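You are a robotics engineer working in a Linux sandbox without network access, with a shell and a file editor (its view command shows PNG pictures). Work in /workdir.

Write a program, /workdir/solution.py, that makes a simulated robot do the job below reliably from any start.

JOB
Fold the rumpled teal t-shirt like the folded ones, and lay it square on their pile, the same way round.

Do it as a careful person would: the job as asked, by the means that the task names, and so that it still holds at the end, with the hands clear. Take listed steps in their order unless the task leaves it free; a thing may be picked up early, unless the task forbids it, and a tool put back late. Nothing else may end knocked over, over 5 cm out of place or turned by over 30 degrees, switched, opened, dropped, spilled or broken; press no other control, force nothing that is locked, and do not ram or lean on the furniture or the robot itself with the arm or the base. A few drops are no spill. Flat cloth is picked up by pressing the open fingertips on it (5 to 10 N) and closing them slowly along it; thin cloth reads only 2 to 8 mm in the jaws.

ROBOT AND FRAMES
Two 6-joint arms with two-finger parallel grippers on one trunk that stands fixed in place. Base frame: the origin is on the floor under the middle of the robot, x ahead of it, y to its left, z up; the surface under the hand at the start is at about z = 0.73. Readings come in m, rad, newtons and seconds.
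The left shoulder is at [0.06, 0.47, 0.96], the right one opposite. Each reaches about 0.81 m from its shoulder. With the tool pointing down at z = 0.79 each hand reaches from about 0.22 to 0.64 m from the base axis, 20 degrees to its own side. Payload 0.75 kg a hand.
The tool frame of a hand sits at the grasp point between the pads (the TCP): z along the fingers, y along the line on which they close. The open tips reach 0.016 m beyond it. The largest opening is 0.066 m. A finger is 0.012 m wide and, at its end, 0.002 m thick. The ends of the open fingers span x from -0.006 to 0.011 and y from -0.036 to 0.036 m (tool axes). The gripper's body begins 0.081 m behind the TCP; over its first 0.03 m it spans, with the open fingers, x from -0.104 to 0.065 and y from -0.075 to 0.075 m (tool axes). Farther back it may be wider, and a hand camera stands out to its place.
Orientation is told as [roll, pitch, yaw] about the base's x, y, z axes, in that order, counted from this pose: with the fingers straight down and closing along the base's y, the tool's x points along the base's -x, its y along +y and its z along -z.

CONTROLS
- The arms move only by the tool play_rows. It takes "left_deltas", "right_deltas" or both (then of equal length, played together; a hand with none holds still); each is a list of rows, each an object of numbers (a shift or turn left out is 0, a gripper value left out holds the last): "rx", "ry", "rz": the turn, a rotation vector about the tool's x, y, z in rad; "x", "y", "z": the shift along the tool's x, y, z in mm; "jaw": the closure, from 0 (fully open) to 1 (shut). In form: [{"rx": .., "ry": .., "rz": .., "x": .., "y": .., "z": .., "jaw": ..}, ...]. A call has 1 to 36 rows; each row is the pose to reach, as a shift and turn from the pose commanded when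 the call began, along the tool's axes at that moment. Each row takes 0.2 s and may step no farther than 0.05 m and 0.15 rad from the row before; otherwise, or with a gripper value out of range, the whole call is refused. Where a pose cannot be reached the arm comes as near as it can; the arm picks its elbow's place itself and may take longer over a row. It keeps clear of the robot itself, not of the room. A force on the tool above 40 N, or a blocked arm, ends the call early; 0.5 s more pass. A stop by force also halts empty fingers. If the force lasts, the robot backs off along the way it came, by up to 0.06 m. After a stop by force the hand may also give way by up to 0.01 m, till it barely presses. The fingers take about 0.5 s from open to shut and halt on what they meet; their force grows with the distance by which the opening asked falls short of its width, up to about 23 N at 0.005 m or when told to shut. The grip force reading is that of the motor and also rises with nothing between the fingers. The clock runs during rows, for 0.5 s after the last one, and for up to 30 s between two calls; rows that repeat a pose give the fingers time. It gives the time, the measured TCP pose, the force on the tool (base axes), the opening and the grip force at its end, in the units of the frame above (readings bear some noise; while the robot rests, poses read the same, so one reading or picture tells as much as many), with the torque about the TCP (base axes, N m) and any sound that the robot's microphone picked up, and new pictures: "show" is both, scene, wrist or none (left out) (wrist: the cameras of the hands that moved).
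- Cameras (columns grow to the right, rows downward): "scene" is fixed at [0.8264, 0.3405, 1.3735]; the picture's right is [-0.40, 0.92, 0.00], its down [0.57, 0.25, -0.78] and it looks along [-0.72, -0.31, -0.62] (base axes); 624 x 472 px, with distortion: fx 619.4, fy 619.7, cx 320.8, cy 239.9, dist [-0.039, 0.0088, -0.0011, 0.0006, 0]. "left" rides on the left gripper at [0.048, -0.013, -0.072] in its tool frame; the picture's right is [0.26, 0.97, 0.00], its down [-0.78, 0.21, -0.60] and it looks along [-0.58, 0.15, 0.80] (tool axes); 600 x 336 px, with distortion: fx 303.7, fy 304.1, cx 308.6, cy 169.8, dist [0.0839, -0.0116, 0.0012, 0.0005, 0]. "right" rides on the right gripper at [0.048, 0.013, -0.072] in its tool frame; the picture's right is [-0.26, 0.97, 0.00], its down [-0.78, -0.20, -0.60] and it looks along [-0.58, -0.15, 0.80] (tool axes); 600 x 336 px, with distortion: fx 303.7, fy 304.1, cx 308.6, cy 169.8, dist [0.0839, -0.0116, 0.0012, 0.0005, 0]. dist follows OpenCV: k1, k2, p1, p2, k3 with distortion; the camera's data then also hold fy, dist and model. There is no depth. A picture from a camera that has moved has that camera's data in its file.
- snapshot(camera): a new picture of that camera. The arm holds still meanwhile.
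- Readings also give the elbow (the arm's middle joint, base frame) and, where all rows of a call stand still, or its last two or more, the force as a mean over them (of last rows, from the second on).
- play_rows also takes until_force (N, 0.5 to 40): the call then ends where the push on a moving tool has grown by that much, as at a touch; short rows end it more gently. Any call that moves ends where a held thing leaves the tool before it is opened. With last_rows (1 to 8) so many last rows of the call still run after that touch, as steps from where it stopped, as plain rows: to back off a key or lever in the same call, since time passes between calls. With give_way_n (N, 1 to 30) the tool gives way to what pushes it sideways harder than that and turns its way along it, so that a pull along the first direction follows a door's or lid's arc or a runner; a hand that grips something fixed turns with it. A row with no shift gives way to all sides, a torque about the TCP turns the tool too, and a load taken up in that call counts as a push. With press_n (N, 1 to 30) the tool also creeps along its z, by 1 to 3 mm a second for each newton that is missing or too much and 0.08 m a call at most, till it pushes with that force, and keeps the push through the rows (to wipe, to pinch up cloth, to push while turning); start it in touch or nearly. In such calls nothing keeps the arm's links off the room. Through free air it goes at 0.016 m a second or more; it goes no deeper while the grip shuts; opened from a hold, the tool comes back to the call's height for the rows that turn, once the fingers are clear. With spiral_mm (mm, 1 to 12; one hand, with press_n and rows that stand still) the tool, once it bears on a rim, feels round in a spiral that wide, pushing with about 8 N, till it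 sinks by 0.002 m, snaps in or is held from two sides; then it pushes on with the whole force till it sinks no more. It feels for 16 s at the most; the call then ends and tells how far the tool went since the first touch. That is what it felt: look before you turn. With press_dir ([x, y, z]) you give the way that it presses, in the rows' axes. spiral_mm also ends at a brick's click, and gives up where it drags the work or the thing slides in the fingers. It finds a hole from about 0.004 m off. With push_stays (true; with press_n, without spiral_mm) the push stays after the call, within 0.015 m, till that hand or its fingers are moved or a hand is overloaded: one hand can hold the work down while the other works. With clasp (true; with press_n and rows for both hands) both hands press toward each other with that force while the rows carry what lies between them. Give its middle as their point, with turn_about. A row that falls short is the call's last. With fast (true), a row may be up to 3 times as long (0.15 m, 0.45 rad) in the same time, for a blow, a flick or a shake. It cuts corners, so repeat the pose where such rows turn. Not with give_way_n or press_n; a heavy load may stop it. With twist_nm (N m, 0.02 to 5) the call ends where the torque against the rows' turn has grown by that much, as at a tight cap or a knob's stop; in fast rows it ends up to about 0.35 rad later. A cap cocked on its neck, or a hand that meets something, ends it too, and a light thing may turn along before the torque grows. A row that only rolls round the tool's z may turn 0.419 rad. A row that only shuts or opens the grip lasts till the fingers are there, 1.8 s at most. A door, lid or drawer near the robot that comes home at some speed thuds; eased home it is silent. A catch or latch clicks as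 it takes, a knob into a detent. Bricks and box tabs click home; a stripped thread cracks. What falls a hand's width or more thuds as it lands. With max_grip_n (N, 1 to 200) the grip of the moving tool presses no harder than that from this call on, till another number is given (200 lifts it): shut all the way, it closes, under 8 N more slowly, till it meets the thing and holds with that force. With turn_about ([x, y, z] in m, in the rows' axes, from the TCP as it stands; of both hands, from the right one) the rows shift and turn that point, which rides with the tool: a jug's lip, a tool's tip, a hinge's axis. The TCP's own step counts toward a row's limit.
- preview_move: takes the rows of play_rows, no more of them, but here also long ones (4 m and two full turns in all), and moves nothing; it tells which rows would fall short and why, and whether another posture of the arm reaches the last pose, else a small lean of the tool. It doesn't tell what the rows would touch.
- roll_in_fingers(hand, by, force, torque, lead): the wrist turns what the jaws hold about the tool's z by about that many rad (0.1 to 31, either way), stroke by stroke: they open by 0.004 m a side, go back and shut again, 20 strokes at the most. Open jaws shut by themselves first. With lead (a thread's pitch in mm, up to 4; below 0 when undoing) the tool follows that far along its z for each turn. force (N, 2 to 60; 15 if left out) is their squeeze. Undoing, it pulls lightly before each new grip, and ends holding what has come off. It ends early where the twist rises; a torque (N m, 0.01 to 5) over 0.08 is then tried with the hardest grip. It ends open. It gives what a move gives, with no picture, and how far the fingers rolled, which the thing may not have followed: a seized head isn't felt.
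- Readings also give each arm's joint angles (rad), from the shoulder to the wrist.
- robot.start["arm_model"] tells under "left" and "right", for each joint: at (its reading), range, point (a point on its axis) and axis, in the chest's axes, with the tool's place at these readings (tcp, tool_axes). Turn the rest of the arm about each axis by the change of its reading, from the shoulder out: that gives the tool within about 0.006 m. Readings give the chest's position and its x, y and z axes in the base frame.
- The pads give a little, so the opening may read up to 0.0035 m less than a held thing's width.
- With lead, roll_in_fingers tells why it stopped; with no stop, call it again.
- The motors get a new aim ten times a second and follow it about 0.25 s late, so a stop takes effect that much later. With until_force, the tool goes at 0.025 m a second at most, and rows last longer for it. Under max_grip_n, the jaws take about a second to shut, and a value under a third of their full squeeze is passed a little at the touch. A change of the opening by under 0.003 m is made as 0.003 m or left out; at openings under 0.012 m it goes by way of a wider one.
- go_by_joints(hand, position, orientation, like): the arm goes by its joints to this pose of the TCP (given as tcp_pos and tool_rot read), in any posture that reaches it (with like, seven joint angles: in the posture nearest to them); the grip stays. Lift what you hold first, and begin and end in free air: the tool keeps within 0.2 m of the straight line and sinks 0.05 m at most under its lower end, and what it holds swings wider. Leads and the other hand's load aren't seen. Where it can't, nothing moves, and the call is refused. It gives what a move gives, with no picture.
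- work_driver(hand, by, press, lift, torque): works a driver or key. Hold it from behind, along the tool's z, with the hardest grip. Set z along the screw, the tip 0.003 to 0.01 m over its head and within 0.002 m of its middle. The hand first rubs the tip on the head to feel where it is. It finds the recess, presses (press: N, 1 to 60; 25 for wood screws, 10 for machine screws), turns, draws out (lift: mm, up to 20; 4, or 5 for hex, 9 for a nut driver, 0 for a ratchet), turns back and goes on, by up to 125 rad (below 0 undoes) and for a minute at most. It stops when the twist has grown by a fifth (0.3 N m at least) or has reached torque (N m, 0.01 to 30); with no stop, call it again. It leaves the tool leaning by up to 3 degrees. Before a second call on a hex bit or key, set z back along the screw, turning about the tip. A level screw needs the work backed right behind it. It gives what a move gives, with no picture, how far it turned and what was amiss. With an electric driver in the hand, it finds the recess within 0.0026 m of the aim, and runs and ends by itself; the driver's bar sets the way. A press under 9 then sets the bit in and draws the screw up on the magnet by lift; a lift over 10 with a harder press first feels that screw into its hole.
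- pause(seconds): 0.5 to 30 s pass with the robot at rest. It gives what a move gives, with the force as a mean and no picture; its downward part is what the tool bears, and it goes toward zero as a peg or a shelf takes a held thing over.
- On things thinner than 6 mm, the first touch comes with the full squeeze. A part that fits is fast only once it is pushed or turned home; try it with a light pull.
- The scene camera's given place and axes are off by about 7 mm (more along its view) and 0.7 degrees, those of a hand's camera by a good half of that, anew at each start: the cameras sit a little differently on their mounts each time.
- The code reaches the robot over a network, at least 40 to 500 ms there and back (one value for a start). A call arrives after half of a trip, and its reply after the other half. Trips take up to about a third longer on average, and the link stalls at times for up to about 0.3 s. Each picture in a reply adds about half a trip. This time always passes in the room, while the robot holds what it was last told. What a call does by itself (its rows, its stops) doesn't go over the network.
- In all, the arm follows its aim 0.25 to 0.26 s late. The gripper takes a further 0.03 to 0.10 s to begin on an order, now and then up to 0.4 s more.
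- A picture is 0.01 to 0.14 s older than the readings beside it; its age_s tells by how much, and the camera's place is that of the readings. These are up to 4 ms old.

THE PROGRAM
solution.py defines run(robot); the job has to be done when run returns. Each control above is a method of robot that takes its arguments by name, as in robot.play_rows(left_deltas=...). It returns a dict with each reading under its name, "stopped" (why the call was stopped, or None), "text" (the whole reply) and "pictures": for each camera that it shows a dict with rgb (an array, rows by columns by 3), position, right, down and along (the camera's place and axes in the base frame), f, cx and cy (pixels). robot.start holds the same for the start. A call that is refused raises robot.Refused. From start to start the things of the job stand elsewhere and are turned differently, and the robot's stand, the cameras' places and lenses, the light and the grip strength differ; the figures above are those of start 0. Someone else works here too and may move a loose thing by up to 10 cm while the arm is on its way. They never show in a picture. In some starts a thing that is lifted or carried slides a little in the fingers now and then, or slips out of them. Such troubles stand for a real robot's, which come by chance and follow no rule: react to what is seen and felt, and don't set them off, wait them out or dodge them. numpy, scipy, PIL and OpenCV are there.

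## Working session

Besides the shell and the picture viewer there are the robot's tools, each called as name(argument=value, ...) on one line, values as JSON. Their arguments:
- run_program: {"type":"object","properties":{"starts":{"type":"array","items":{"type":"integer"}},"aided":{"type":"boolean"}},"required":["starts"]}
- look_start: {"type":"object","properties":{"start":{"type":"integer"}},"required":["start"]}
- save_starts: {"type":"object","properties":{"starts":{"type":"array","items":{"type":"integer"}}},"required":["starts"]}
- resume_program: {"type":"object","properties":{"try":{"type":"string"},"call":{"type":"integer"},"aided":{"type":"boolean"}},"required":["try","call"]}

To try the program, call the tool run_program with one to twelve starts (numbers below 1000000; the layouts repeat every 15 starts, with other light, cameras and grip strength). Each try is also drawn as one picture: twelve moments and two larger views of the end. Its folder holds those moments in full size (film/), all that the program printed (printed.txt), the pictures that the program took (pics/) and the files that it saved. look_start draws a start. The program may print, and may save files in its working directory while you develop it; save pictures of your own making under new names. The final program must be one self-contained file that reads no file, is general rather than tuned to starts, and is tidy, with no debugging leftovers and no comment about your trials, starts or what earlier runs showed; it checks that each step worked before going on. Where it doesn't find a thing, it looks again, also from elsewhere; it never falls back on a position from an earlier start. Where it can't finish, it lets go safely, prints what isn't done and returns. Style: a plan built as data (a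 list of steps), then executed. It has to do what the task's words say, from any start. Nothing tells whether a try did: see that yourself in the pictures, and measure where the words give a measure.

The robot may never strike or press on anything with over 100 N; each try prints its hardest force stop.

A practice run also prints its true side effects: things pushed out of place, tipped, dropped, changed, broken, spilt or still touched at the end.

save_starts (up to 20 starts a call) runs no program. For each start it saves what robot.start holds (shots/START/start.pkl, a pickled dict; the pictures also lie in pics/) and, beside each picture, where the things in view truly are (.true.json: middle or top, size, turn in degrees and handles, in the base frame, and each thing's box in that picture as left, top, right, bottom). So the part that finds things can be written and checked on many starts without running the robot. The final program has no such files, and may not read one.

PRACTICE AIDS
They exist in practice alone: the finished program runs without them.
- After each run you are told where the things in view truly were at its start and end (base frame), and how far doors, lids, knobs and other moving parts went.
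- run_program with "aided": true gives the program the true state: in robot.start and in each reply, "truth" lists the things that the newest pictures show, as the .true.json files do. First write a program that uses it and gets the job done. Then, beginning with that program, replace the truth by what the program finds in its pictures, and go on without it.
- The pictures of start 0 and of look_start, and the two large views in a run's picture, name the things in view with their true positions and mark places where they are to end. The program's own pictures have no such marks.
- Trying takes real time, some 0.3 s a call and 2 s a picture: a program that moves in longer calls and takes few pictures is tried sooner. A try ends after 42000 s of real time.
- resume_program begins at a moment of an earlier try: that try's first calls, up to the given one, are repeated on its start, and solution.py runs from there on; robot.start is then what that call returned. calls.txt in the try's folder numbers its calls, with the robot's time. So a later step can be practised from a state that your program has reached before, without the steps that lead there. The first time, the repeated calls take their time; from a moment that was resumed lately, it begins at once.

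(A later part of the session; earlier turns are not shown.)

```bash
cd /workdir; cut -c1-230 runs/040_start169/notes.txt | head -90; K=1 python dev/j3.py "runs/040_*" 400 4
```

```text
    pile (0.792-0.358j) 45 b[0.794, -0.349]-46 o[0.793, -0.356]-45
  [21] 4min A 0.027
shake_out
    cost 1.4+8.3 [0.45-0.02j 0.31+0.j  ] [162.  90.]
    grip [0.0058, 0.004]
    span 0.44
    held [0.0048, 0.0036]
  [42] 11min A 0.090 hem
lay_flat
    cost 1.5+0.3 [0.54+0.02j 0.31+0.j  ] [87. 90.]
    grip [0.0024, 0.0018]
    held [0.0022, 0.0016]
  [51] 14min A 0.140 hem flat L 0.440 hw 0.165 0.165 bow 0.001 emb -0.000 over -0.002
halve
    cost 3.5+21.5 [0.5 +0.j   0.45+0.22j] [89.  2.]
    grip [0.0044, 0.0058]
    held [0.0036, 0.003]
  [71] 18min A 0.080 hem half L 0.239 hw 0.159 0.166 bow 0.002 emb -0.002 over -0.002
draw_pile
    pile (0.793-0.358j) 46 b[0.794, -0.349]-46 o[0.793, -0.356]-45
    [77] slide Dr1 sh0 (-0.1+0.091j) (-0.09+0.147j) -> (0.644-0.331j) 33
    pile (0.643-0.341j) 36 b[0.643, -0.333]-55 o[0.644, -0.34]-54
    [85] slide Dr1 sh0 (-0.1+0.091j) (-0.047+0.166j) -> (0.514-0.267j) 17
    pile (0.515-0.276j) 20 b[0.515, -0.268]-72 o[0.514, -0.275]-71
    [93] slide Dr1 sh0 (-0.1+0.091j) (-0.024+0.17j) -> (0.423-0.16j) -2
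    pile (0.416-0.176j) -5 b[0.421, -0.171]-96 o[0.417, -0.177]-95
    [101] slide Dl1 sh0 (-0.1+0.091j) (-0.027+0.061j) -> (0.397-0.127j) -12
    pile (0.388-0.138j) -12 b[0.391, -0.13]-104 o[0.388, -0.14]-102
  [123] 20min A 0.080 half L 0.239 hw 0.160 0.165 bow 0.002 emb 0.000 over -0.003
stack
    cost 9.8+0.7 [0.38+0.15j 0.37-0.23j] [ 93. 167.]
    grip [0.0052, 0.0062]
    held [0.0044, 0.0052]
  [134] 27min A 0.043 pkg 0.216x0.221 out 0.011 off (0.007-0.007j) 0.06
      T ctr -5-8j top 0.823 neck 116-43j C -98-106j 119-108j 24+171j -98+116j b[0.391, -0.13]-104 o[0.388, -0.14]-102 loose 1.0 print 6-42j -5+13j 9-14j 19-28j 5-0j fault 7
tuck
    cost 1.8+0.0 [0.39-0.09j 0.4 -0.06j] [168. 168.]
    grip [0.0056, 0.0072]
    held [0.0032, 0.0048]
  [144] 32min A 0.043 pkg 0.203x0.220 out 0.003 off (0.006-0.027j) 0.02
      T ctr -8+3j top 0.814 neck 115-3j C -92-100j 115-80j 94+102j -110+96j b[0.391, -0.13]-104 o[0.388, -0.14]-102 loose 1.0 print 6-27j -1-17j 2-32j 13-36j 9-21j fault 10
return_pile
    pile (0.397-0.114j) -12 b[0.391, -0.13]-104 o[0.388, -0.14]-102
    [148] slide Dl2 sh0 (0.033+0.091j) (0.062+0.057j) -> (0.451-0.089j) -16
    pile (0.451-0.081j) -10 b[0.446, -0.095]-101 o[0.444, -0.107]-100
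    [158] slide Pr1 sh0 (-0.137+0.059j) (0.161-0.088j) -> (0.575-0.175j) -12
    pile (0.564-0.147j) -8 b[0.572, -0.163]-98 o[0.567, -0.174]-98
    [166] slide Pr1 sh0 (-0.137+0.059j) (0.161-0.088j) -> (0.705-0.235j) -9
    pile (0.698-0.208j) -8 b[0.709, -0.226]-98 o[0.702, -0.236]-99
    [174] slide Pr5 sh0 (-0.137+0.059j) (0.145-0.079j) -> (0.827-0.292j) -10
    pile (0.826-0.256j) -21 b[0.834, -0.276]-112 o[0.824, -0.283]-112
    [182] slide Pr3 sh0 (-0.137-0.075j) (0.068-0.037j) -> (0.867-0.283j) -12
    pile (0.858-0.273j) -11 b[0.871, -0.29]-101 o[0.864, -0.299]-102
  [192] 38min A 0.041 pkg 0.200x0.216 out 0.005 off (0.003-0.025j) 0.01
      T ctr -8+2j top 0.814 neck 115-4j C -92-101j 115-81j 94+101j -109+95j b[0.871, -0.29]-101 o[0.864, -0.299]-102 loose 0 print 13-25j -5-18j -3-29j 12-31j 10-20j fault 5
return_pile
    pile (0.862-0.274j) -12 b[0.871, -0.29]-101 o[0.864, -0.299]-102
  [198] 38min A 0.042 pkg 0.202x0.218 out 0.005 off (0.004-0.022j) 0.03
      T ctr -8+2j top 0.814 neck 115-4j C -92-101j 115-81j 94+101j -109+95j b[0.871, -0.29]-101 o[0.864, -0.299]-102 loose 0 print 10-25j -5-13j 0-26j 13-32j 7-18j fault 6
return_pile
    pile (0.862-0.273j) -12 b[0.871, -0.29]-101 o[0.864, -0.299]-102
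  [204] 38min A 0.042 pkg 0.202x0.220 out 0.006 off (0.004-0.023j) 0.03
      T ctr -8+2j top 0.814 neck 115-4j C -92-101j 115-81j 94+101j -109+95j b[0.871, -0.29]-101 o[0.864, -0.299]-102 loose 0 print 10-25j -3-13j 2-27j 12-32j 7-19j fault 6
return_pile
    pile (0.861-0.273j) -13 b[0.871, -0.29]-101 o[0.864, -0.299]-102
  [210] 39min A 0.042 pkg 0.202x0.218 out 0.005 off (0.005-0.023j) 0.03
      T ctr -8+2j top 0.814 neck 115-4j C -92-101j 115-81j 94+101j -109+95j b[0.871, -0.29]-101 o[0.864, -0.299]-102 loose 0 print 12-26j -4-12j 3-26j 15-34j 8-20j fault 8
return_pile
    pile (0.86-0.272j) -13 b[0.871, -0.29]-101 o[0.864, -0.299]-102
  [216] 39min A 0.042 pkg 0.202x0.220 out 0.006 off (0.007-0.024j) 0.04
      T ctr -8+2j top 0.814 neck 115-4j C -92-101j 115-81j 94+101j -109+95j b[0.871, -0.29]-101 o[0.864, -0.299]-102 loose 0 print 12-27j -3-12j 6-26j 17-36j 8-22j fault 10
return_pile
    pile (0.859-0.271j) -13 b[0.871, -0.29]-101 o[0.864, -0.299]-102
  [222] 39min A 0.042 pkg 0.203x0.217 out 0.005 off (0.007-0.024j) 0.05
      T ctr -8+2j top 0.814 neck 115-4j C -92-101j 115-81j 94+101j -109+95j b[0.871, -0.29]-101 o[0.864, -0.299]-102 loose 0 print 13-28j -6-12j 5-25j 19-37j 8-23j fault 11
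return_pile
    pile (0.86-0.271j) -14 b[0.871, -0.29]-101 o[0.864, -0.299]-102
  [228] 40min A 0.042 pkg 0.202x0.217 out 0.006 off (0.007-0.025j) 0.05
      T ctr -8+2j top 0.814 neck 115-4j C -92-101j 115-81j 94+101j -109+95j b[0.871, -0.29]-101 o[0.864, -0.299]-102 loose 0 print 14-28j -5-12j 6-26j 19-37j 8-24j fault 11
return_pile
    pile (0.859-0.27j) -14 b[0.871, -0.29]-101 o[0.864, -0.299]-102
  [234] 40min A 0.042 pkg 0.203x0.219 out 0.005 off (0.008-0.025j) 0.06
      T ctr -8+2j top 0.814 neck 115-4j C -92-101j 115-81j 94+101j -109+95j b[0.871, -0.29]-101 o[0.864, -0.299]-102 loose 0 print 14-29j -4-12j 8-25j 20-39j 8-25j fault 13
return_pile
    pile (0.86-0.27j) -14 b[0.871, -0.29]-101 o[0.864, -0.299]-102
  [240] 40min A 0.042 pkg 0.202x0.218 out 0.005 off (0.007-0.026j) 0.07
      T ctr -8+2j top 0.814 neck 115-4j C -92-101j 115-81j 94+101j -109+95j b[0.871, -0.29]-101 o[0.864, -0.299]-102 loose 0 print 14-29j -6-11j 8-25j 21-40j 7-27j fault 14
return_pile
    pile (0.86-0.27j) -15 b[0.871, -0.29]-101 o[0.864, -0.299]-102
  [246] 40min A 0.042 pkg 0.203x0.218 out 0.006 off (0.008-0.025j) 0.10Traceback (most recent call last):
  File "/workdir/dev/j3.py", line 22, in <module>
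    sheet(T,int(sys.argv[3]))
    ~~~~~^^^^^^^^^^^^^^^^^^^^
  File "<string>", line 37, in sheet
    return _nx.concatenate(arrs, 0, dtype=dtype, casting=casting)
           ~~~~~~~~~~~~~~~^^^^^^^^^^^^^^^^^^^^^^^^^^^^^^^^^^^^^^^
ValueError: need at least one array to concatenate
```

View /workdir/runs/040_start169/film.png

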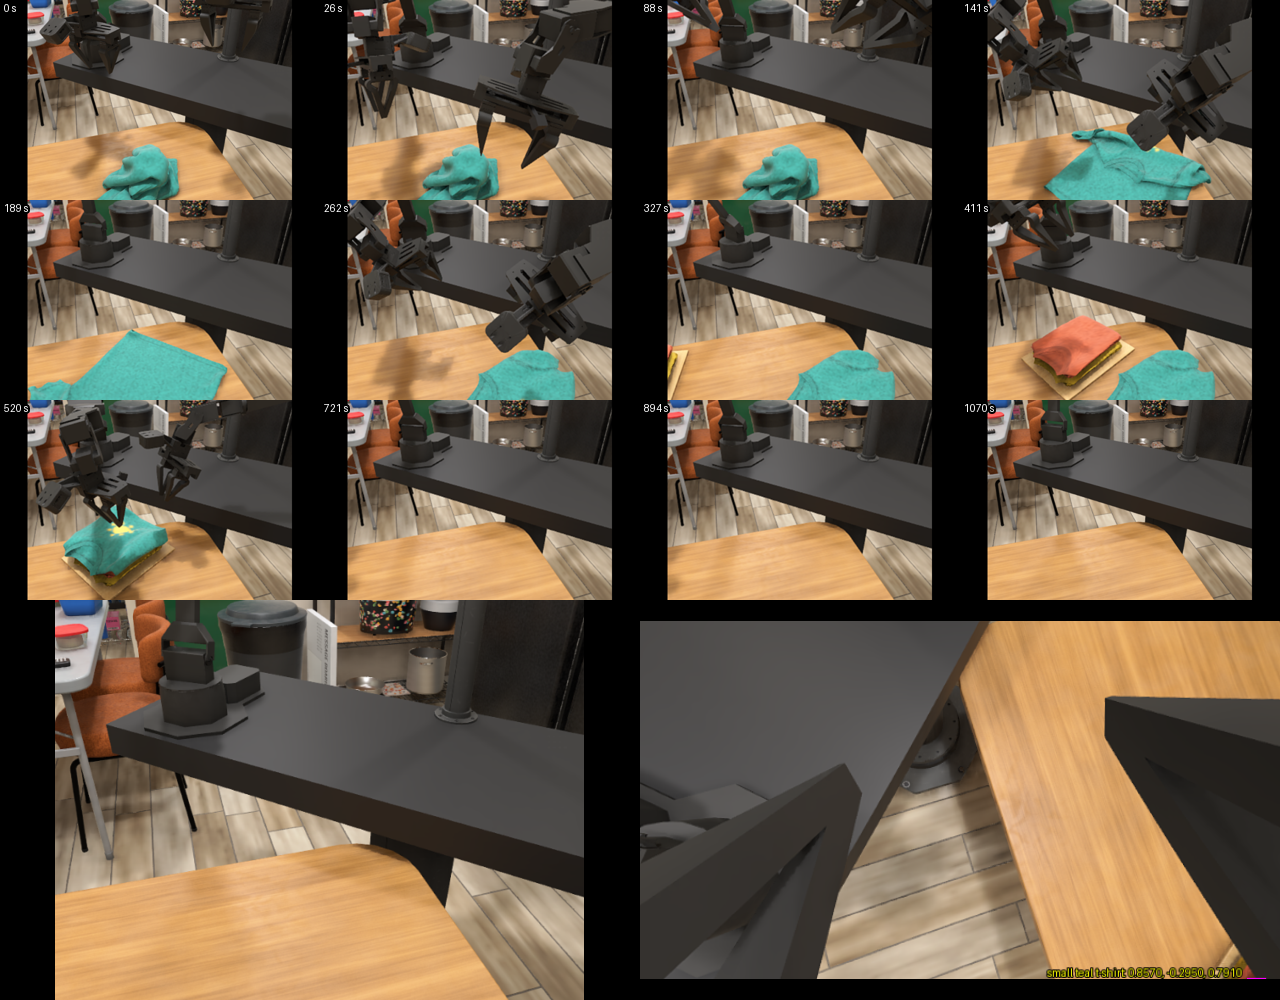

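```bash
cd /workdir; cat src/p4_plan.py | sed -n 215,347p; cat dev/j3.py
```

```text
    for k in np.argsort(rough)[:8]:
        holds = drape_holds(drape, middles[k], lines[k], trail)
        moves.append(plan_move(arms, lifting(pinch, holds[0], drape.clear), holds, leans)._replace(drawback=cost[k]))
    return cheapest(moves)


# The board is dragged outward by a fingertip on its rim, where a slip does no harm, and pushed inward by an edge.
# For each: how far beyond the edge and how high it is touched, the run-up, the downward force, the way per row, the
# bearings from straight inward, how well the board follows along the edge, and how readily it turns (see `strokes`).
Touch = namedtuple("Touch", "margin z run_up force step bearings follows turns")
PUSH_CONE = 0.5
DRAG = Touch(-0.014, BOARD_Z, 0.0, 12, 0.022, np.pi + fan(1.65, 25), 0.93, (28, 19))
PUSH = Touch(0.002, TABLE_Z, 0.011, 5, 0.011, fan(PUSH_CONE, 9), 0.7, (28, 28))
# How far from its corners the board is touched, and how far from its middle its friction acts.
CORNER_GAP, GYRATION = 0.025, 0.14
# A finger on the rim leans away from the shirts by at least this slope; tilted too far, its tip has no hold.
RIM_LEAN, MOST_TILT = 0.38, 0.68


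def strokes(touch, outward):
    """Straight slides by one edge of the board, in the board's frame.

    For each: where the fingertip is set down and where it ends, the way to the shirts, how the board shifts and
    turns, and what speaks against it. A stroke across the edge turns the board the more, the nearer to a corner
    it acts; a stroke along the edge turns it less.
    """
    depth, extent = (BOARD_WIDTH / 2, BOARD_LENGTH / 2) if outward.imag else (BOARD_LENGTH / 2, BOARD_WIDTH / 2)
    places, lengths, bearings = (part.ravel() for part in np.meshgrid(
        fan(extent - CORNER_GAP, 7), np.linspace(0.02, 0.16, 9), touch.bearings))
    spots, ways, frame = places + 1j * (depth + touch.margin), -1j * np.exp(1j * bearings), -1j * outward
    followed, slants = lengths * (touch.follows * ways.real + 1j * ways.imag), 1
    for _ in range(4):
        step = followed / slants / 4
        slants = slants * np.exp(1j * (touch.turns[0] * spots.real * step.imag - touch.turns[1] * spots.imag * step.real))
    glancing = (touch is PUSH) * excess((np.abs(bearings - np.angle(slants)) - PUSH_CONE) / 0.12)
    return np.array([frame * (spots - touch.run_up * ways), frame * (spots + (lengths + 0.012) * ways), -outward + 0 * spots,
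                     frame * (spots * (1 - slants) + followed), slants, glancing])


def slide_length(board, goal, side):
    """About how far the board has to be slid, by the rim on one side, to come to a goal; turning it may take a detour."""
    slant = np.angle(goal.collar / board.collar)
    shift = (goal.middle - board.middle) / (board.collar * np.exp(0.5j * slant))
    twist = GYRATION ** 2 * slant + side * shift.real * BOARD_WIDTH / 3
    return np.hypot(shift.real, np.maximum(np.abs(shift.imag), np.abs(twist) / (BOARD_LENGTH / 2 - CORNER_GAP)))


def rim_attitudes(inwards, count):
    """Attitudes for the shut fingers at the rim, the shirts lying toward `inwards`; how awkward each is, and the
    way up from there. The fingers had best turn their flat side to the shirts."""
    axes = tool_axes(*(part.ravel() for part in np.meshgrid(
        np.linspace(-np.pi, np.pi, 2 * count - 2, endpoint=False), fan(MOST_TILT, count), fan(MOST_TILT, count))))
    lean = (flat(axes[..., 2]) / inwards[:, None]).real.min(0) / -axes[:, 2, 2]
    axes = axes[(lean > RIM_LEAN) & (-axes[:, 2, 2] > np.cos(MOST_TILT))]
    return axes, 12 * (1 + axes[:, 2, 2]) + 6 * (flat(axes[..., 0]) / inwards[0]).real ** 2, 0.11 * UP - 0.06 * axes[..., 2]


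class RimReach:
    """Maps of how hard it is for each hand to touch the rim, one for each way that the shirts may lie from there."""

    GRID, WAYS = Grid(0.17 - 0.65j, 0.9 + 0.25j, 0.03), 18

    def __init__(self, arms):
        self.maps = np.zeros((len(arms), self.WAYS + 1, *self.GRID.shape))
        for k, inward in enumerate(np.exp(1j * np.linspace(-np.pi, np.pi, self.WAYS + 1))):
            axes, awkward, lift = rim_attitudes(np.array([inward]), 7)
            down = at(self.GRID.points, BOARD_Z)[..., None, :] - FINGERTIP * axes[..., 2]
            for own, arm in zip(self.maps, arms):
                own[k] = np.sqrt((3 * arm.strain(down, axes) + arm.strain(down + lift, axes) + awkward / 2).min(-1))

    def effort(self, points, inwards):
        """How hard it is for the better hand to go from one point of the rim to another."""
        index = (points - self.GRID.low) / self.GRID.cell
        where = np.broadcast_arrays((np.angle(inwards) / np.pi + 1) * self.WAYS / 2, index.real, index.imag)
        return np.min([(map_coordinates(own, where, order=1, mode="nearest") ** 2).sum(0) for own in self.maps], 0)


# Where the fingertip is set down and where it ends, the way to the shirts at each, how it touches, and where the board then lies.
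Slide = namedtuple("Slide", "points inwards touch board")


def first_slide(reach, board, goal, gain, side, hindrance):
    """Search for the fewest straight slides that bring the board close to a goal.

    Returns the first of them, or None if the board is close enough. Getting there is worth at least `gain` slides.
    `hindrance` tells what speaks against places of the board and of the fingertip.
    """
    def distance(boards):
        return (np.abs(boards.middle - goal.middle) / 0.012) ** 2 + (np.angle(boards.collar / goal.collar) / 0.13) ** 2

    def miss(boards):
        return distance(boards) * max(1, gain / (distance(board) + 0.5))

    drags = strokes(DRAG, 1j * side)
    downs, ups, inward, shifts, slants, glancing = np.hstack([drags] + [strokes(PUSH, edge) for edge in (1j * side, 1, -1)])
    boards, costs, best, slides, firsts = some(board, [0]), np.zeros(1), (miss(board) - 1, None), None, None
    for _ in range(8):
        before, stroke = np.divmod(np.arange(len(costs) * len(shifts)), len(shifts))
        starts = some(boards, before)
        ends = starts._replace(middle=starts.middle + starts.collar * shifts[stroke], collar=starts.collar * slants[stroke])
        points = starts.middle + starts.collar * np.array([downs[stroke], ups[stroke]])
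        inwards = inward[stroke] * np.array([starts.collar, ends.collar])
        to_go = slide_length(ends, goal, side)
        costs = costs[before] + 0.5 + 4 * to_go + 0.4 * reach.effort(points, inwards) + hindrance(ends, points) + glancing[stroke].real
        slides, firsts = (slides, firsts[before]) if slides else ((points, inwards, ends), stroke)
        totals = costs + miss(ends)
        if totals.min() < best[0]:
            best = (totals.min(), firsts[totals.argmin()])
        order = np.argsort(costs + 12 * to_go)
        cells = np.round(ends.middle[order] / 0.025) + 100 * np.round(np.angle(ends.collar[order]) / 0.1)
        kept = order[np.sort(np.unique(cells, return_index=True)[1])[:40]]
        boards, costs, firsts = some(ends, kept), costs[kept], firsts[kept]
        if costs.min() > best[0]:
            break
    (points, inwards, ends), first = slides, best[1]
    if first is None:
        return None
    return Slide(points[:, first], inwards[:, first], DRAG if first < drags.shape[1] else PUSH, some(ends, first))


def poking(arm, slide):
    """A move in one attitude: down with the shut fingers on the slide's first point, along to its last, and up again."""
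    axes, awkward, lift = rim_attitudes(slide.inwards, 19)
    ends = np.array([(-0.006, 0.0, FINGERTIP), (0.011, 0.0, FINGERTIP)]) @ np.swapaxes(axes, -1, -2)
    end = np.take_along_axis(ends, ends[..., 2].argmin(-1)[:, None, None], 1)[:, 0]
    way = at(np.linspace(*slide.points, 4), slide.touch.z)[:, None] - end
    pressed = way[[0, -1]] - 0.02 * UP
    way = np.r_[way[:1] + lift, way, way[-1:] + lift]
    angles = arm.solve(way, axes)[0]
    cost = (arm.strain(way, axes).sum(0) + arm.strain(pressed, axes, 0.0).sum(0) + awkward
            + 0.02 * ((angles[0] - arm.angles) ** 2).sum(1) + 10 * excess(np.abs(np.diff(angles, axis=0)) - 1).sum((0, 2)))
    best = cost.argmin()
    return Move(cost[best], slide.points, [{arm: Pose(position, axes[best])} for position in way[[0, 1, -2, -1], best]])
# last look of each run, collar up in the TRUE frame of the orange shirt, with true corners; RUNS [size cols] [raw]
exec(open('/workdir/dev/f0.py').read())
import re
def tile(r,log,views,i,N,raw=False):
    tr={x['name']:x for o in log[:i+1] for x in o.get('truth',[])}; O,T=tr['folded orange t-shirt'],tr['small teal t-shirt']
    P=Folded(complex(*O['centre'][:2]),np.exp(1j*np.radians(O['yaw']+90)),0.189,0.229,0.78); V=views(*range(i-2,i+1))[-3:]
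    t=Tile(V,P.middle,0.17*1.45,0.797,int(N*1.45),''); t.line(box(P),(0,0,255),True); n=t.n
    for d in (-0.025,0.025): t.line(box(P._replace(width=P.width+2*d,length=P.length+2*d)),(200,200,200),True)
    t.dot(np.array([complex(*p[:2]) for p in T['corners']]),(0,0,0),3); t.dot(complex(*T['neck'][:2]),(255,0,0),3); t.dot(np.array([complex(*p[:2]) for p in T['own_corners']]),(255,0,255),2)
    C=Cloth(V,0.798); t.line(C.outline,(255,255,255),True); L=(C.outline-P.middle)/P.collar*1000
    M=cv2.getRotationMatrix2D((n/2,n/2),-np.degrees(np.angle(P.collar)),1); M[:,2]-=(n-N)/2
    im=cv2.warpAffine(t.im,M,(N,N)); cv2.putText(im,f'{r[14:17]}_{r.split("start")[1]} [{i}] top {T["top_z"]}',(5,18),0,0.5,(255,255,255),2)
    e=(L.real.min()+114.5,L.real.max()-114.5,L.imag.min()+94.5,L.imag.max()-94.5)
    cv2.putText(im,'hem %.0f neck %.0f R %.0f L %.0f'%(-e[0],e[1],-e[2],e[3]),(5,N-8),0,0.5,(255,255,255),2)
    return [im]+([cv2.resize(np.ascontiguousarray(v.rgb[:,132:468,::-1]),(N,N),interpolation=cv2.INTER_CUBIC) for v in V] if raw else [])
if __name__=='__main__':
    T=[]; N=int(sys.argv[2]); which=[int(k) for k in os.environ.get('K','-1').split(',')]
    for r in [r for p in sys.argv[1].split(',') for r in runs(p)]:
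        log,arms,views=load(r); marks=[int(m[1]) for l in open(r+'/notes.txt') for m in [re.match(r'\s+\[(\d+)\] \d+min(.*(pkg|off).*)',l)] if m]
        for k in which:
            if -len(marks)<=k<len(marks): T+=tile(r,log,views,marks[k],N,len(sys.argv)>4)
    sheet(T,int(sys.argv[3]))
```

```bash
cd /workdir; for r in runs/040_*; do echo == $r; awk '/^stack/{p=1} p' $r/notes.txt | grep -v "^    pile\|cost\|grip\|held" | cut -c1-260 | sed 's/b\[.*loose/loose/' | head -16; done
```

```text
== runs/040_start165
stack
  [134] 29min A 0.049 pkg 0.251x0.209 out 0.011 off (0.012+0.017j) 0.02
      T ctr 4-15j top 0.805 neck 117-44j C -93-123j 117-117j 96+106j -95+112j loose 1.0 print 13-41j -0+50j 4-13j 25-17j 20+47j fault 43
tuck
  [144] 34min A 0.042 pkg 0.195x0.218 out 0.005 off (0.008-0.007j) 0.04
      T ctr -0-9j top 0.812 neck 115+2j C -97-103j 103-111j 100+94j -106+76j loose 1.0 print 5-5j -2+2j 7-6j 18-15j 10-8j fault -10
return_pile
    [148] slide Pr2 sh0 (0.1+0.118j) (-0-0.183j) -> (0.641-0.154j) 83
    [156] slide Pr2 sh0 (0.072+0.117j) (-0.079-0.145j) -> (0.738-0.246j) 69
    [164] slide Dr1 sh0 (-0.1+0.091j) (0.065+0.079j) -> (0.706-0.202j) 46
    [172] slide Pr2 sh0 (-0.033+0.118j) (-0-0.096j) -> (0.766-0.227j) 55
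  [182] 38min A 0.040 pkg 0.194x0.208 out 0.004 off (0.005-0.007j) 0.05
      T ctr -0-9j top 0.812 neck 115+1j C -97-103j 102-112j 101+95j -107+75j loose 0 print 9-6j -11+2j -1-4j 21-15j 11-9j fault -4
Done: the shirt lies folded on the pile.
{'centre': [0.784, -0.246, 0.79], 'corners': [[0.652, -0.278, 0.794], [0.798, -0.38, 0.808], [0.928, -0.228, 0.79], [0.764, -0.102, 0.794]], 'top_z': 0.812, 'neck': [0.847, -0.149, 0.78]} b[0.77, -0.23]-36 o[0.777, -0.24]-38
== runs/040_start166
stack
  [84] 26min A 0.045 pkg 0.225x0.219 out 0.013 off (0.003-0.002j) 0.01
      T ctr -5-4j top 0.81 neck 113-40j C -104-105j 118-112j 82+105j -101+123j loose 1.0 print 6-37j -3+17j -1-18j 8-20j 6+15j fault 14
tuck
  [98] 31min A 0.041 pkg 0.190x0.224 out 0.002 off (0.003+0.002j) 0.01
      T ctr -9+6j top 0.82 neck 106+4j C -109-80j 107-86j 94+95j -111+93j loose 1.0 print 3+5j -0+2j 1+3j 6+1j 5+0j fault -13
return_pile
    [102] slide Pl3 sh0 (-0.099+0.118j) (-0.016-0.129j) -> (0.442-0.271j) -10
    [112] slide Pr2 sh0 (0.039+0.117j) (-0.054-0.099j) -> (0.423-0.352j) -5
  [123] 34min A 0.040 pkg 0.188x0.221 out 0.003 off 0.001j 0.03
      T ctr -8+6j top 0.82 neck 107+3j C -110-79j 105-88j 96+93j -108+93j loose 0 print 2+4j -6+3j -1+5j 6-0j 2-3j fault -12
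Done: the shirt lies folded on the pile.
{'centre': [0.419, -0.353, 0.793], 'corners': [[0.314, -0.434, 0.795], [0.529, -0.451, 0.783], [0.526, -0.269, 0.799], [0.322, -0.262, 0.803]], 'top_z': 0.82, 'neck': [0.534, -0.36, 0.781]} b[0.428, -0.351]-96 o[0.427, -0.359]-92
== runs/040_start167
stack
  [91] 28min A 0.047 pkg 0.227x0.220 out 0.018 off (0.005-0.004j) 0.02
      T ctr -5-8j top 0.806 neck 108-35j C -102-113j 107-117j 85+108j -102+119j loose 1.0 print -5-42j -1+17j 2-21j 11-25j 7+13j fault 17
tuck
  [101] 33min A 0.042 pkg 0.194x0.224 out 0.003 off (0.013-0.006j) 0.03
      T ctr 1-3j top 0.821 neck 116+6j C -93-87j 105-98j 105+91j -105+79j loose 1.0 print 6+0j 8+0j 13-5j 18-11j 13-6j fault -11
return_pile
    [105] slide Pr1 sh0 (-0.137+0.031j) (0.17-0.067j) -> (0.433-0.35j) -59
    [113] slide Pr1 sh0 (-0.138-0.077j) (0.109-0.028j) -> (0.487-0.389j) -41
    [121] slide Pr1 sh0 (-0.1+0.118j) (-0-0.183j) -> (0.456-0.5j) -13
    [129] slide Dr1 sh0 0.091j (-0.137-0.011j) -> (0.381-0.5j) 5
  [140] 38min A 0.040 pkg 0.193x0.219 out 0.002 off (0.013-0.008j) 0.03
      T ctr 1-4j top 0.821 neck 115+6j C -95-87j 104-98j 105+91j -106+80j loose 0 print 8-6j 5-3j 10-7j 20-13j 15-9j fault -9
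Done: the shirt lies folded on the pile.
{'centre': [0.36, -0.515, 0.792], 'corners': [[0.252, -0.433, 0.802], [0.266, -0.6, 0.802], [0.465, -0.607, 0.783], [0.462, -0.418, 0.793]], 'top_z': 0.821, 'neck': [0.474, -0.503, 0.781]} b[0.364, -0.503]-91 o[0.359, -0.511]-89
== runs/040_start168
stack
  [91] 26min A 0.047 pkg 0.229x0.217 out 0.021 off (0.009-0.003j) -0.02
      T ctr -1-10j top 0.808 neck 113-51j C -100-112j 117-115j 28+163j -95+115j loose 1.0 print 3-46j 5+14j 1-24j 13-20j 17+18j fault 17
tuck
  [102] 31min A 0.042 pkg 0.195x0.223 out 0.004 off (0.012-0.006j) -0.00
      T ctr -4-6j top 0.827 neck 111-17j C -100-86j 106-101j 102+89j -97+86j loose 1.0 print 3-5j 9-3j 9-8j 16-8j 16-3j fault -11
return_pile
    [106] slide Pr1 sh0 (-0.138-0.024j) (0.177-0.045j) -> (0.463-0.33j) -48
    [114] slide Pr1 sh0 (-0.137+0.004j) (0.138-0.054j) -> (0.528-0.427j) -40
    [122] slide Pr2 sh0 (-0.1+0.118j) -0.183j -> (0.504-0.524j) -8
    [130] slide Dr1 sh0 (0.033+0.091j) (-0.146+0.051j) -> (0.424-0.482j) 12
    [138] slide Pr1 sh0 (0.063+0.117j) (0.029-0.073j) -> (0.415-0.519j) -1
  [148] 37min A 0.040 pkg 0.196x0.211 out 0.002 off (0.016-0.002j) 0.03
      T ctr -4-7j top 0.825 neck 112-18j C -100-87j 106-103j 98+93j -97+85j loose 0 print 21-6j 4+3j 9-1j 28-7j 23-2j fault -1
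Done: the shirt lies folded on the pile.
{'centre': [0.402, -0.535, 0.794], 'corners': [[0.3, -0.608, 0.811], [0.505, -0.638, 0.789], [0.51, -0.442, 0.779], [0.315, -0.436, 0.793]], 'top_z': 0.825, 'neck': [0.516, -0.554, 0.78]} b[0.414, -0.521]-93 o[0.406, -0.528]-94
== runs/040_start169
stack
  [134] 27min A 0.043 pkg 0.216x0.221 out 0.011 off (0.007-0.007j) 0.06
      T ctr -5-8j top 0.823 neck 116-43j C -98-106j 119-108j 24+171j -98+116j loose 1.0 print 6-42j -5+13j 9-14j 19-28j 5-0j fault 7
tuck
  [144] 32min A 0.043 pkg 0.203x0.220 out 0.003 off (0.006-0.027j) 0.02
      T ctr -8+3j top 0.814 neck 115-3j C -92-100j 115-80j 94+102j -110+96j loose 1.0 print 6-27j -1-17j 2-32j 13-36j 9-21j fault 10
return_pile
    [148] slide Dl2 sh0 (0.033+0.091j) (0.062+0.057j) -> (0.451-0.089j) -16
    [158] slide Pr1 sh0 (-0.137+0.059j) (0.161-0.088j) -> (0.575-0.175j) -12
    [166] slide Pr1 sh0 (-0.137+0.059j) (0.161-0.088j) -> (0.705-0.235j) -9
    [174] slide Pr5 sh0 (-0.137+0.059j) (0.145-0.079j) -> (0.827-0.292j) -10
    [182] slide Pr3 sh0 (-0.137-0.075j) (0.068-0.037j) -> (0.867-0.283j) -12
  [192] 38min A 0.041 pkg 0.200x0.216 out 0.005 off (0.003-0.025j) 0.01
      T ctr -8+2j top 0.814 neck 115-4j C -92-101j 115-81j 94+101j -109+95j loose 0 print 13-25j -5-18j -3-29j 12-31j 10-20j fault 5
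return_pile
  [198] 38min A 0.042 pkg 0.202x0.218 out 0.005 off (0.004-0.022j) 0.03
== runs/040_start170
stack
  [99] 26min A 0.049 pkg 0.232x0.229 out 0.023 off (0.017-0.006j) -0.04
      T ctr -6-9j top 0.809 neck 112-38j C -110-115j 109-123j 90+100j -103+116j loose 1.0 print 3-42j 22+10j 12-33j 11-23j 22+20j fault 22
tuck
  [109] 31min A 0.043 pkg 0.195x0.237 out 0.005 off (0.01-0.006j) 0.02
      T ctr -10-7j top 0.828 neck 108+5j C -111-87j 103-103j 94+91j -106+84j loose 1.0 print -4-2j 12-1j 16-7j 8-11j 4-6j fault -10
return_pile
    [113] slide Pr1 sh0 (-0.137+0.004j) (0.154-0.061j) -> (0.409-0.318j) -55
    [121] slide Pr2 sh0 (-0.138-0.051j) (0.143-0.037j) -> (0.483-0.39j) -37
    [129] slide Pr1 sh0 (-0.1+0.118j) (-0-0.166j) -> (0.467-0.487j) -7
    [137] slide Dr1 sh0 (-0.033+0.091j) (-0.119+0.007j) -> (0.397-0.476j) 8
    [145] slide Pr1 sh0 (0.1+0.118j) -0.06j -> (0.391-0.5j) 2
  [156] 37min A 0.041 pkg 0.194x0.217 out 0.004 off (0.011-0.006j) 0.02
      T ctr -9-9j top 0.827 neck 108+2j C -111-90j 103-105j 93+89j -106+82j loose 0 print 16-12j 3-2j 7-7j 19-11j 15-6j fault -10
Done: the shirt lies folded on the pile.
{'centre': [0.365, -0.52, 0.795], 'corners': [[0.269, -0.427, 0.798], [0.261, -0.599, 0.818], [0.475, -0.618, 0.785], [0.469, -0.424, 0.79]], 'top_z': 0.827, 'neck': [0.482, -0.511, 0.781]} b[0.373, -0.505]-93 o[0.374, -0.511]-91
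== runs/040_start171
stack
  [109] 27min A 0.046 pkg 0.225x0.221 out 0.013 off (0.015-0.01j) -0.08
      T ctr 3-11j top 0.811 neck 116-60j C -105-104j 115-124j 40+166j -81+115j loose 1.0 print 3-46j 20+0j 2-37j 11-19j 29+17j fault 16
tuck
  [119] 32min A 0.041 pkg 0.191x0.228 out 0.002 off (0.013-0.01j) -0.05
      T ctr 3-12j top 0.815 neck 118-22j C -106-91j 117-99j 107+77j -95+74j loose 1.0 print 9-10j 17-15j 7-17j 9-5j 19-3j fault -9
return_pile
    [123] slide Pr1 sh0 (-0.137+0.085j) (0.161-0.088j) -> (0.452-0.349j) -62
    [131] slide Pr1 sh0 (-0.138-0.024j) (0.177-0.045j) -> (0.524-0.471j) -49
    [139] slide Dr1 sh0 (-0.067+0.091j) (-0.154-0.012j) -> (0.455-0.387j) -35
    [147] slide Pr1 sh0 (-0.104+0.117j) (0.061-0.154j) -> (0.467-0.509j) -16
    [156] slide Dr1 sh0 (-0.067+0.091j) (-0.113+0.039j) -> (0.408-0.459j) 6
    [164] slide Pr1 sh0 (0.099+0.118j) (0.014-0.112j) -> (0.408-0.511j) -7
    [172] slide Dr1 sh0 (0.067+0.091j) (-0.047+0.016j) -> (0.382-0.512j) -3
  [182] 39min A 0.040 pkg 0.190x0.218 out 0.002 off (0.009-0.007j) -0.04
      T ctr 3-12j top 0.815 neck 118-24j C -106-91j 116-101j 108+76j -93+74j loose 0 print 13-13j 8-11j -0-13j 11-3j 19-1j fault -10
== runs/040_start172
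stack
  [114] 28min A 0.045 pkg 0.229x0.211 out 0.024 off (0.021-0.001j) 0.03
      T ctr 5+1j top 0.82 neck 117+30j C -80-128j 34-186j 103+115j -92+106j loose -1.0 print 6+40j 8+24j 16-19j 34-26j 26+16j fault 21
tuck
  [124] 33min A 0.039 pkg 0.193x0.216 out 0.003 off (0.015+0.002j) -0.04
      T ctr -2+5j top 0.822 neck 114-11j C -93-79j 104-88j 98+92j -79+106j loose -1.0 print 2-6j 12+0j 4-6j 18+4j 27+10j fault -2
return_pile
    [128] slide Pr2 sh0 (0.137+0.004j) (-0.17-0.067j) -> (0.557-0.287j) 104
    [137] slide Pr1 sh0 (0.1+0.118j) -0.183j -> (0.642-0.303j) 70
    [146] slide Pr1 sh0 (0.035+0.118j) (-0.021-0.164j) -> (0.748-0.393j) 55
    [154] slide Dr1 sh0 (-0.067+0.091j) (0.067-0.005j) -> (0.773-0.373j) 42
  [164] 38min A 0.038 pkg 0.194x0.211 out 0.004 off (0.014+0.002j) -0.03
      T ctr -2+6j top 0.822 neck 115-9j C -92-80j 105-86j 98+94j -93+89j loose 0 print 15-6j 8+3j 1-5j 20+2j 27+10j fault -2
Done: the shirt lies folded on the pile.
{'centre': [0.782, -0.379, 0.795], 'corners': [[0.77, -0.503, 0.796], [0.923, -0.378, 0.799], [0.799, -0.247, 0.793], [0.658, -0.376, 0.799]], 'top_z': 0.822, 'neck': [0.88, -0.313, 0.78]} b[0.782, -0.378]-50 o[0.787, -0.382]-49
== runs/040_start174
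stack
  [107] 26min A 0.046 pkg 0.226x0.219 out 0.013 off (0.008-0.012j) 0.01
      T ctr -5-12j top 0.804 neck 110-48j C -108-113j 118-115j 86+101j -102+107j loose 1.0 print 2-49j 3+9j 5-30j 14-32j 12+7j fault 18
tuck
  [117] 33min A 0.041 pkg 0.189x0.224 out 0.002 off (0.006-0.005j) 0.01
      T ctr -5-4j top 0.812 neck 112-6j C -106-96j 105-100j 95+88j -110+90j loose 1.0 print 4-6j 3-3j 4-5j 9-7j 7-5j fault -13
return_pile
    [121] slide Pr1 sh0 (-0.137+0.059j) (0.161-0.088j) -> (0.451-0.355j) -59
    [129] slide Pr1 sh0 (-0.137+0.059j) (0.161-0.088j) -> (0.516-0.489j) -52
    [137] slide Dr1 sh0 (-0.067+0.091j) (-0.171-0.014j) -> (0.449-0.384j) -32
    [145] slide Pr1 sh0 (-0.065+0.118j) (-0.023-0.182j) -> (0.399-0.499j) -11
    [153] slide Dr1 sh0 (0.067+0.091j) (-0.049-0.004j) -> (0.382-0.505j) -3
  [163] 37min A 0.040 pkg 0.190x0.218 out 0.004 off (0.001-0.005j) 0.01
      T ctr -5-4j top 0.812 neck 112-6j C -107-96j 105-100j 95+87j -109+90j loose 0 print 4-8j -5-3j -3-5j 7-7j 5-5j fault -11
Done: the shirt lies folded on the pile.
{'centre': [0.362, -0.519, 0.792], 'corners': [[0.257, -0.607, 0.803], [0.468, -0.619, 0.782], [0.465, -0.431, 0.798], [0.261, -0.421, 0.794]], 'top_z': 0.812, 'neck': [0.479, -0.525, 0.781]} b[0.375, -0.505]-93 o[0.367, -0.515]-92
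== runs/040_start178
stack
  [92] 23min A 0.044 pkg 0.215x0.224 out 0.017 off (-0.002-0.004j) 0.04
      T ctr -12-0j top 0.811 neck 104-37j C -105-105j 109-111j 10+191j -107+127j loose 1.0 print -0-34j -8+13j 1-11j 5-21j -5+3j fault 4
tuck
  [102] 28min A 0.042 pkg 0.191x0.228 out 0.003 off (0.001+0j) 0.03
      T ctr -13+0j top 0.827 neck 106+6j C -92-89j 105-89j 99+94j -113+87j loose 1.0 print -2+11j -1+4j 4+3j 3-3j -2-2j fault -12
return_pile
    [109] slide Pl2 sh0 (-0.099+0.118j) (-0.016-0.129j) -> (0.441-0.259j) -13
    [119] slide Dr1 sh0 (-0.033+0.091j) (-0.084-0.007j) -> (0.394-0.252j) -5
    [127] slide Pr1 sh0 (-0.029+0.117j) (-0.029-0.073j) -> (0.393-0.301j) -1
  [137] 32min A 0.041 pkg 0.188x0.224 out 0.002 off (0.001-0j) 0.01
      T ctr -13-0j top 0.827 neck 107+7j C -90-90j 106-89j 99+95j -114+86j loose 0 print 10+2j -1-1j 1+2j 4-0j 2-3j fault -13
Done: the shirt lies folded on the pile.
{'centre': [0.376, -0.312, 0.794], 'corners': [[0.269, -0.233, 0.8], [0.305, -0.407, 0.8], [0.501, -0.392, 0.791], [0.481, -0.209, 0.799]], 'top_z': 0.827, 'neck': [0.495, -0.297, 0.781]} b[0.393, -0.304]-88 o[0.389, -0.311]-86
== runs/040_start179
stack
  [110] 26min A 0.046 pkg 0.214x0.229 out 0.016 off (0.007-0.007j) 0.02
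      T ctr -6-9j top 0.801 neck 118-47j C -109-119j 119-115j 26+171j -104+116j loose 1.0 print 11-46j 4+8j 8-18j 9-22j 5+4j fault 6
tuck
  [121] 30min A 0.041 pkg 0.185x0.231 out 0.007 off (0.002-0.01j) 0.04
      T ctr -14-12j top 0.825 neck 115-11j C -108-97j 111-97j 109+71j -121+72j loose 1.0 print 9-1j -2-6j 6-3j 5-13j -3-16j fault -8
return_pile
    [125] slide Pr1 sh0 (-0.137+0.059j) (0.161-0.088j) -> (0.452-0.376j) -55
    [133] slide Pr1 sh0 (-0.137+0.004j) (0.121-0.048j) -> (0.529-0.448j) -41
    [141] slide Pr1 sh0 (-0.101+0.118j) (0.023-0.182j) -> (0.511-0.563j) -11
    [149] slide Dr1 sh0 (-0.1+0.091j) (-0.146+0.051j) -> (0.423-0.508j) 4
    [157] slide Pr1 sh0 (0.065+0.118j) (0.012-0.095j) -> (0.423-0.556j) -1
  [167] 35min A 0.042 pkg 0.190x0.228 out 0.003 off (0.001-0.016j) 0.03
      T ctr -14-12j top 0.825 neck 115-13j C -109-97j 110-101j 109+71j -121+71j loose 0 print 14-2j -2-12j 3-14j 4-20j -1-18j fault -6
Done: the shirt lies folded on the pile.
{'centre': [0.41, -0.577, 0.794], 'corners': [[0.302, -0.496, 0.788], [0.317, -0.664, 0.802], [0.536, -0.664, 0.787], [0.532, -0.492, 0.786]], 'top_z': 0.825, 'neck': [0.539, -0.576, 0.779]} b[0.424, -0.557]-92 o[0.424, -0.565]-89
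== runs/040_start184
stack
  [135] 28min A 0.045 pkg 0.225x0.215 out 0.010 off -0.003j 0.03
      T ctr -5-3j top 0.812 neck 117-42j C -101-100j 120-106j 17+176j -102+115j loose 1.0 print 12-37j -11+19j -3-17j 11-25j 4+12j fault 15
tuck
  [146] 33min A 0.042 pkg 0.199x0.224 out 0.009 off (-0.001-0.019j) 0.04
      T ctr -13+6j top 0.821 neck 106+8j C -108-83j 110-84j 89+101j -127+93j loose 1.0 print 2-14j -8-9j 0-19j 6-29j -3-19j fault 3
return_pile
    [150] slide Dl2 sh0 (0.033+0.091j) (0.101+0.093j) -> (0.487-0.044j) -16
    [162] slide Pl2 sh0 (-0.104+0.117j) (0.048-0.121j) -> (0.468-0.191j) 2
    [172] slide Pr1 sh0 (-0.105+0.117j) (0.088-0.161j) -> (0.611-0.259j) 37
    [180] slide Pr1 sh0 (-0.033+0.118j) (-0-0.183j) -> (0.722-0.375j) 50
    [188] slide Pr1 sh0 (-0.138+0.079j) (0.112+0.014j) -> (0.778-0.324j) 42
    [196] slide Pr1 sh0 (-0.063+0.117j) (-0.022-0.056j) -> (0.8-0.345j) 45
  [206] 39min A 0.040 pkg 0.196x0.216 out 0.009 off (-0.005-0.017j) 0.05
      T ctr -13+4j top 0.82 neck 108+5j C -108-87j 110-85j 90+98j -124+92j loose 0 print 11-31j -17-8j -6-15j 7-27j -3-19j fault 1
Done: the shirt lies folded on the pile.
```

```bash
cd /workdir; K=1 python dev/j3.py 040 400 4
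```

```text
(no output)
```

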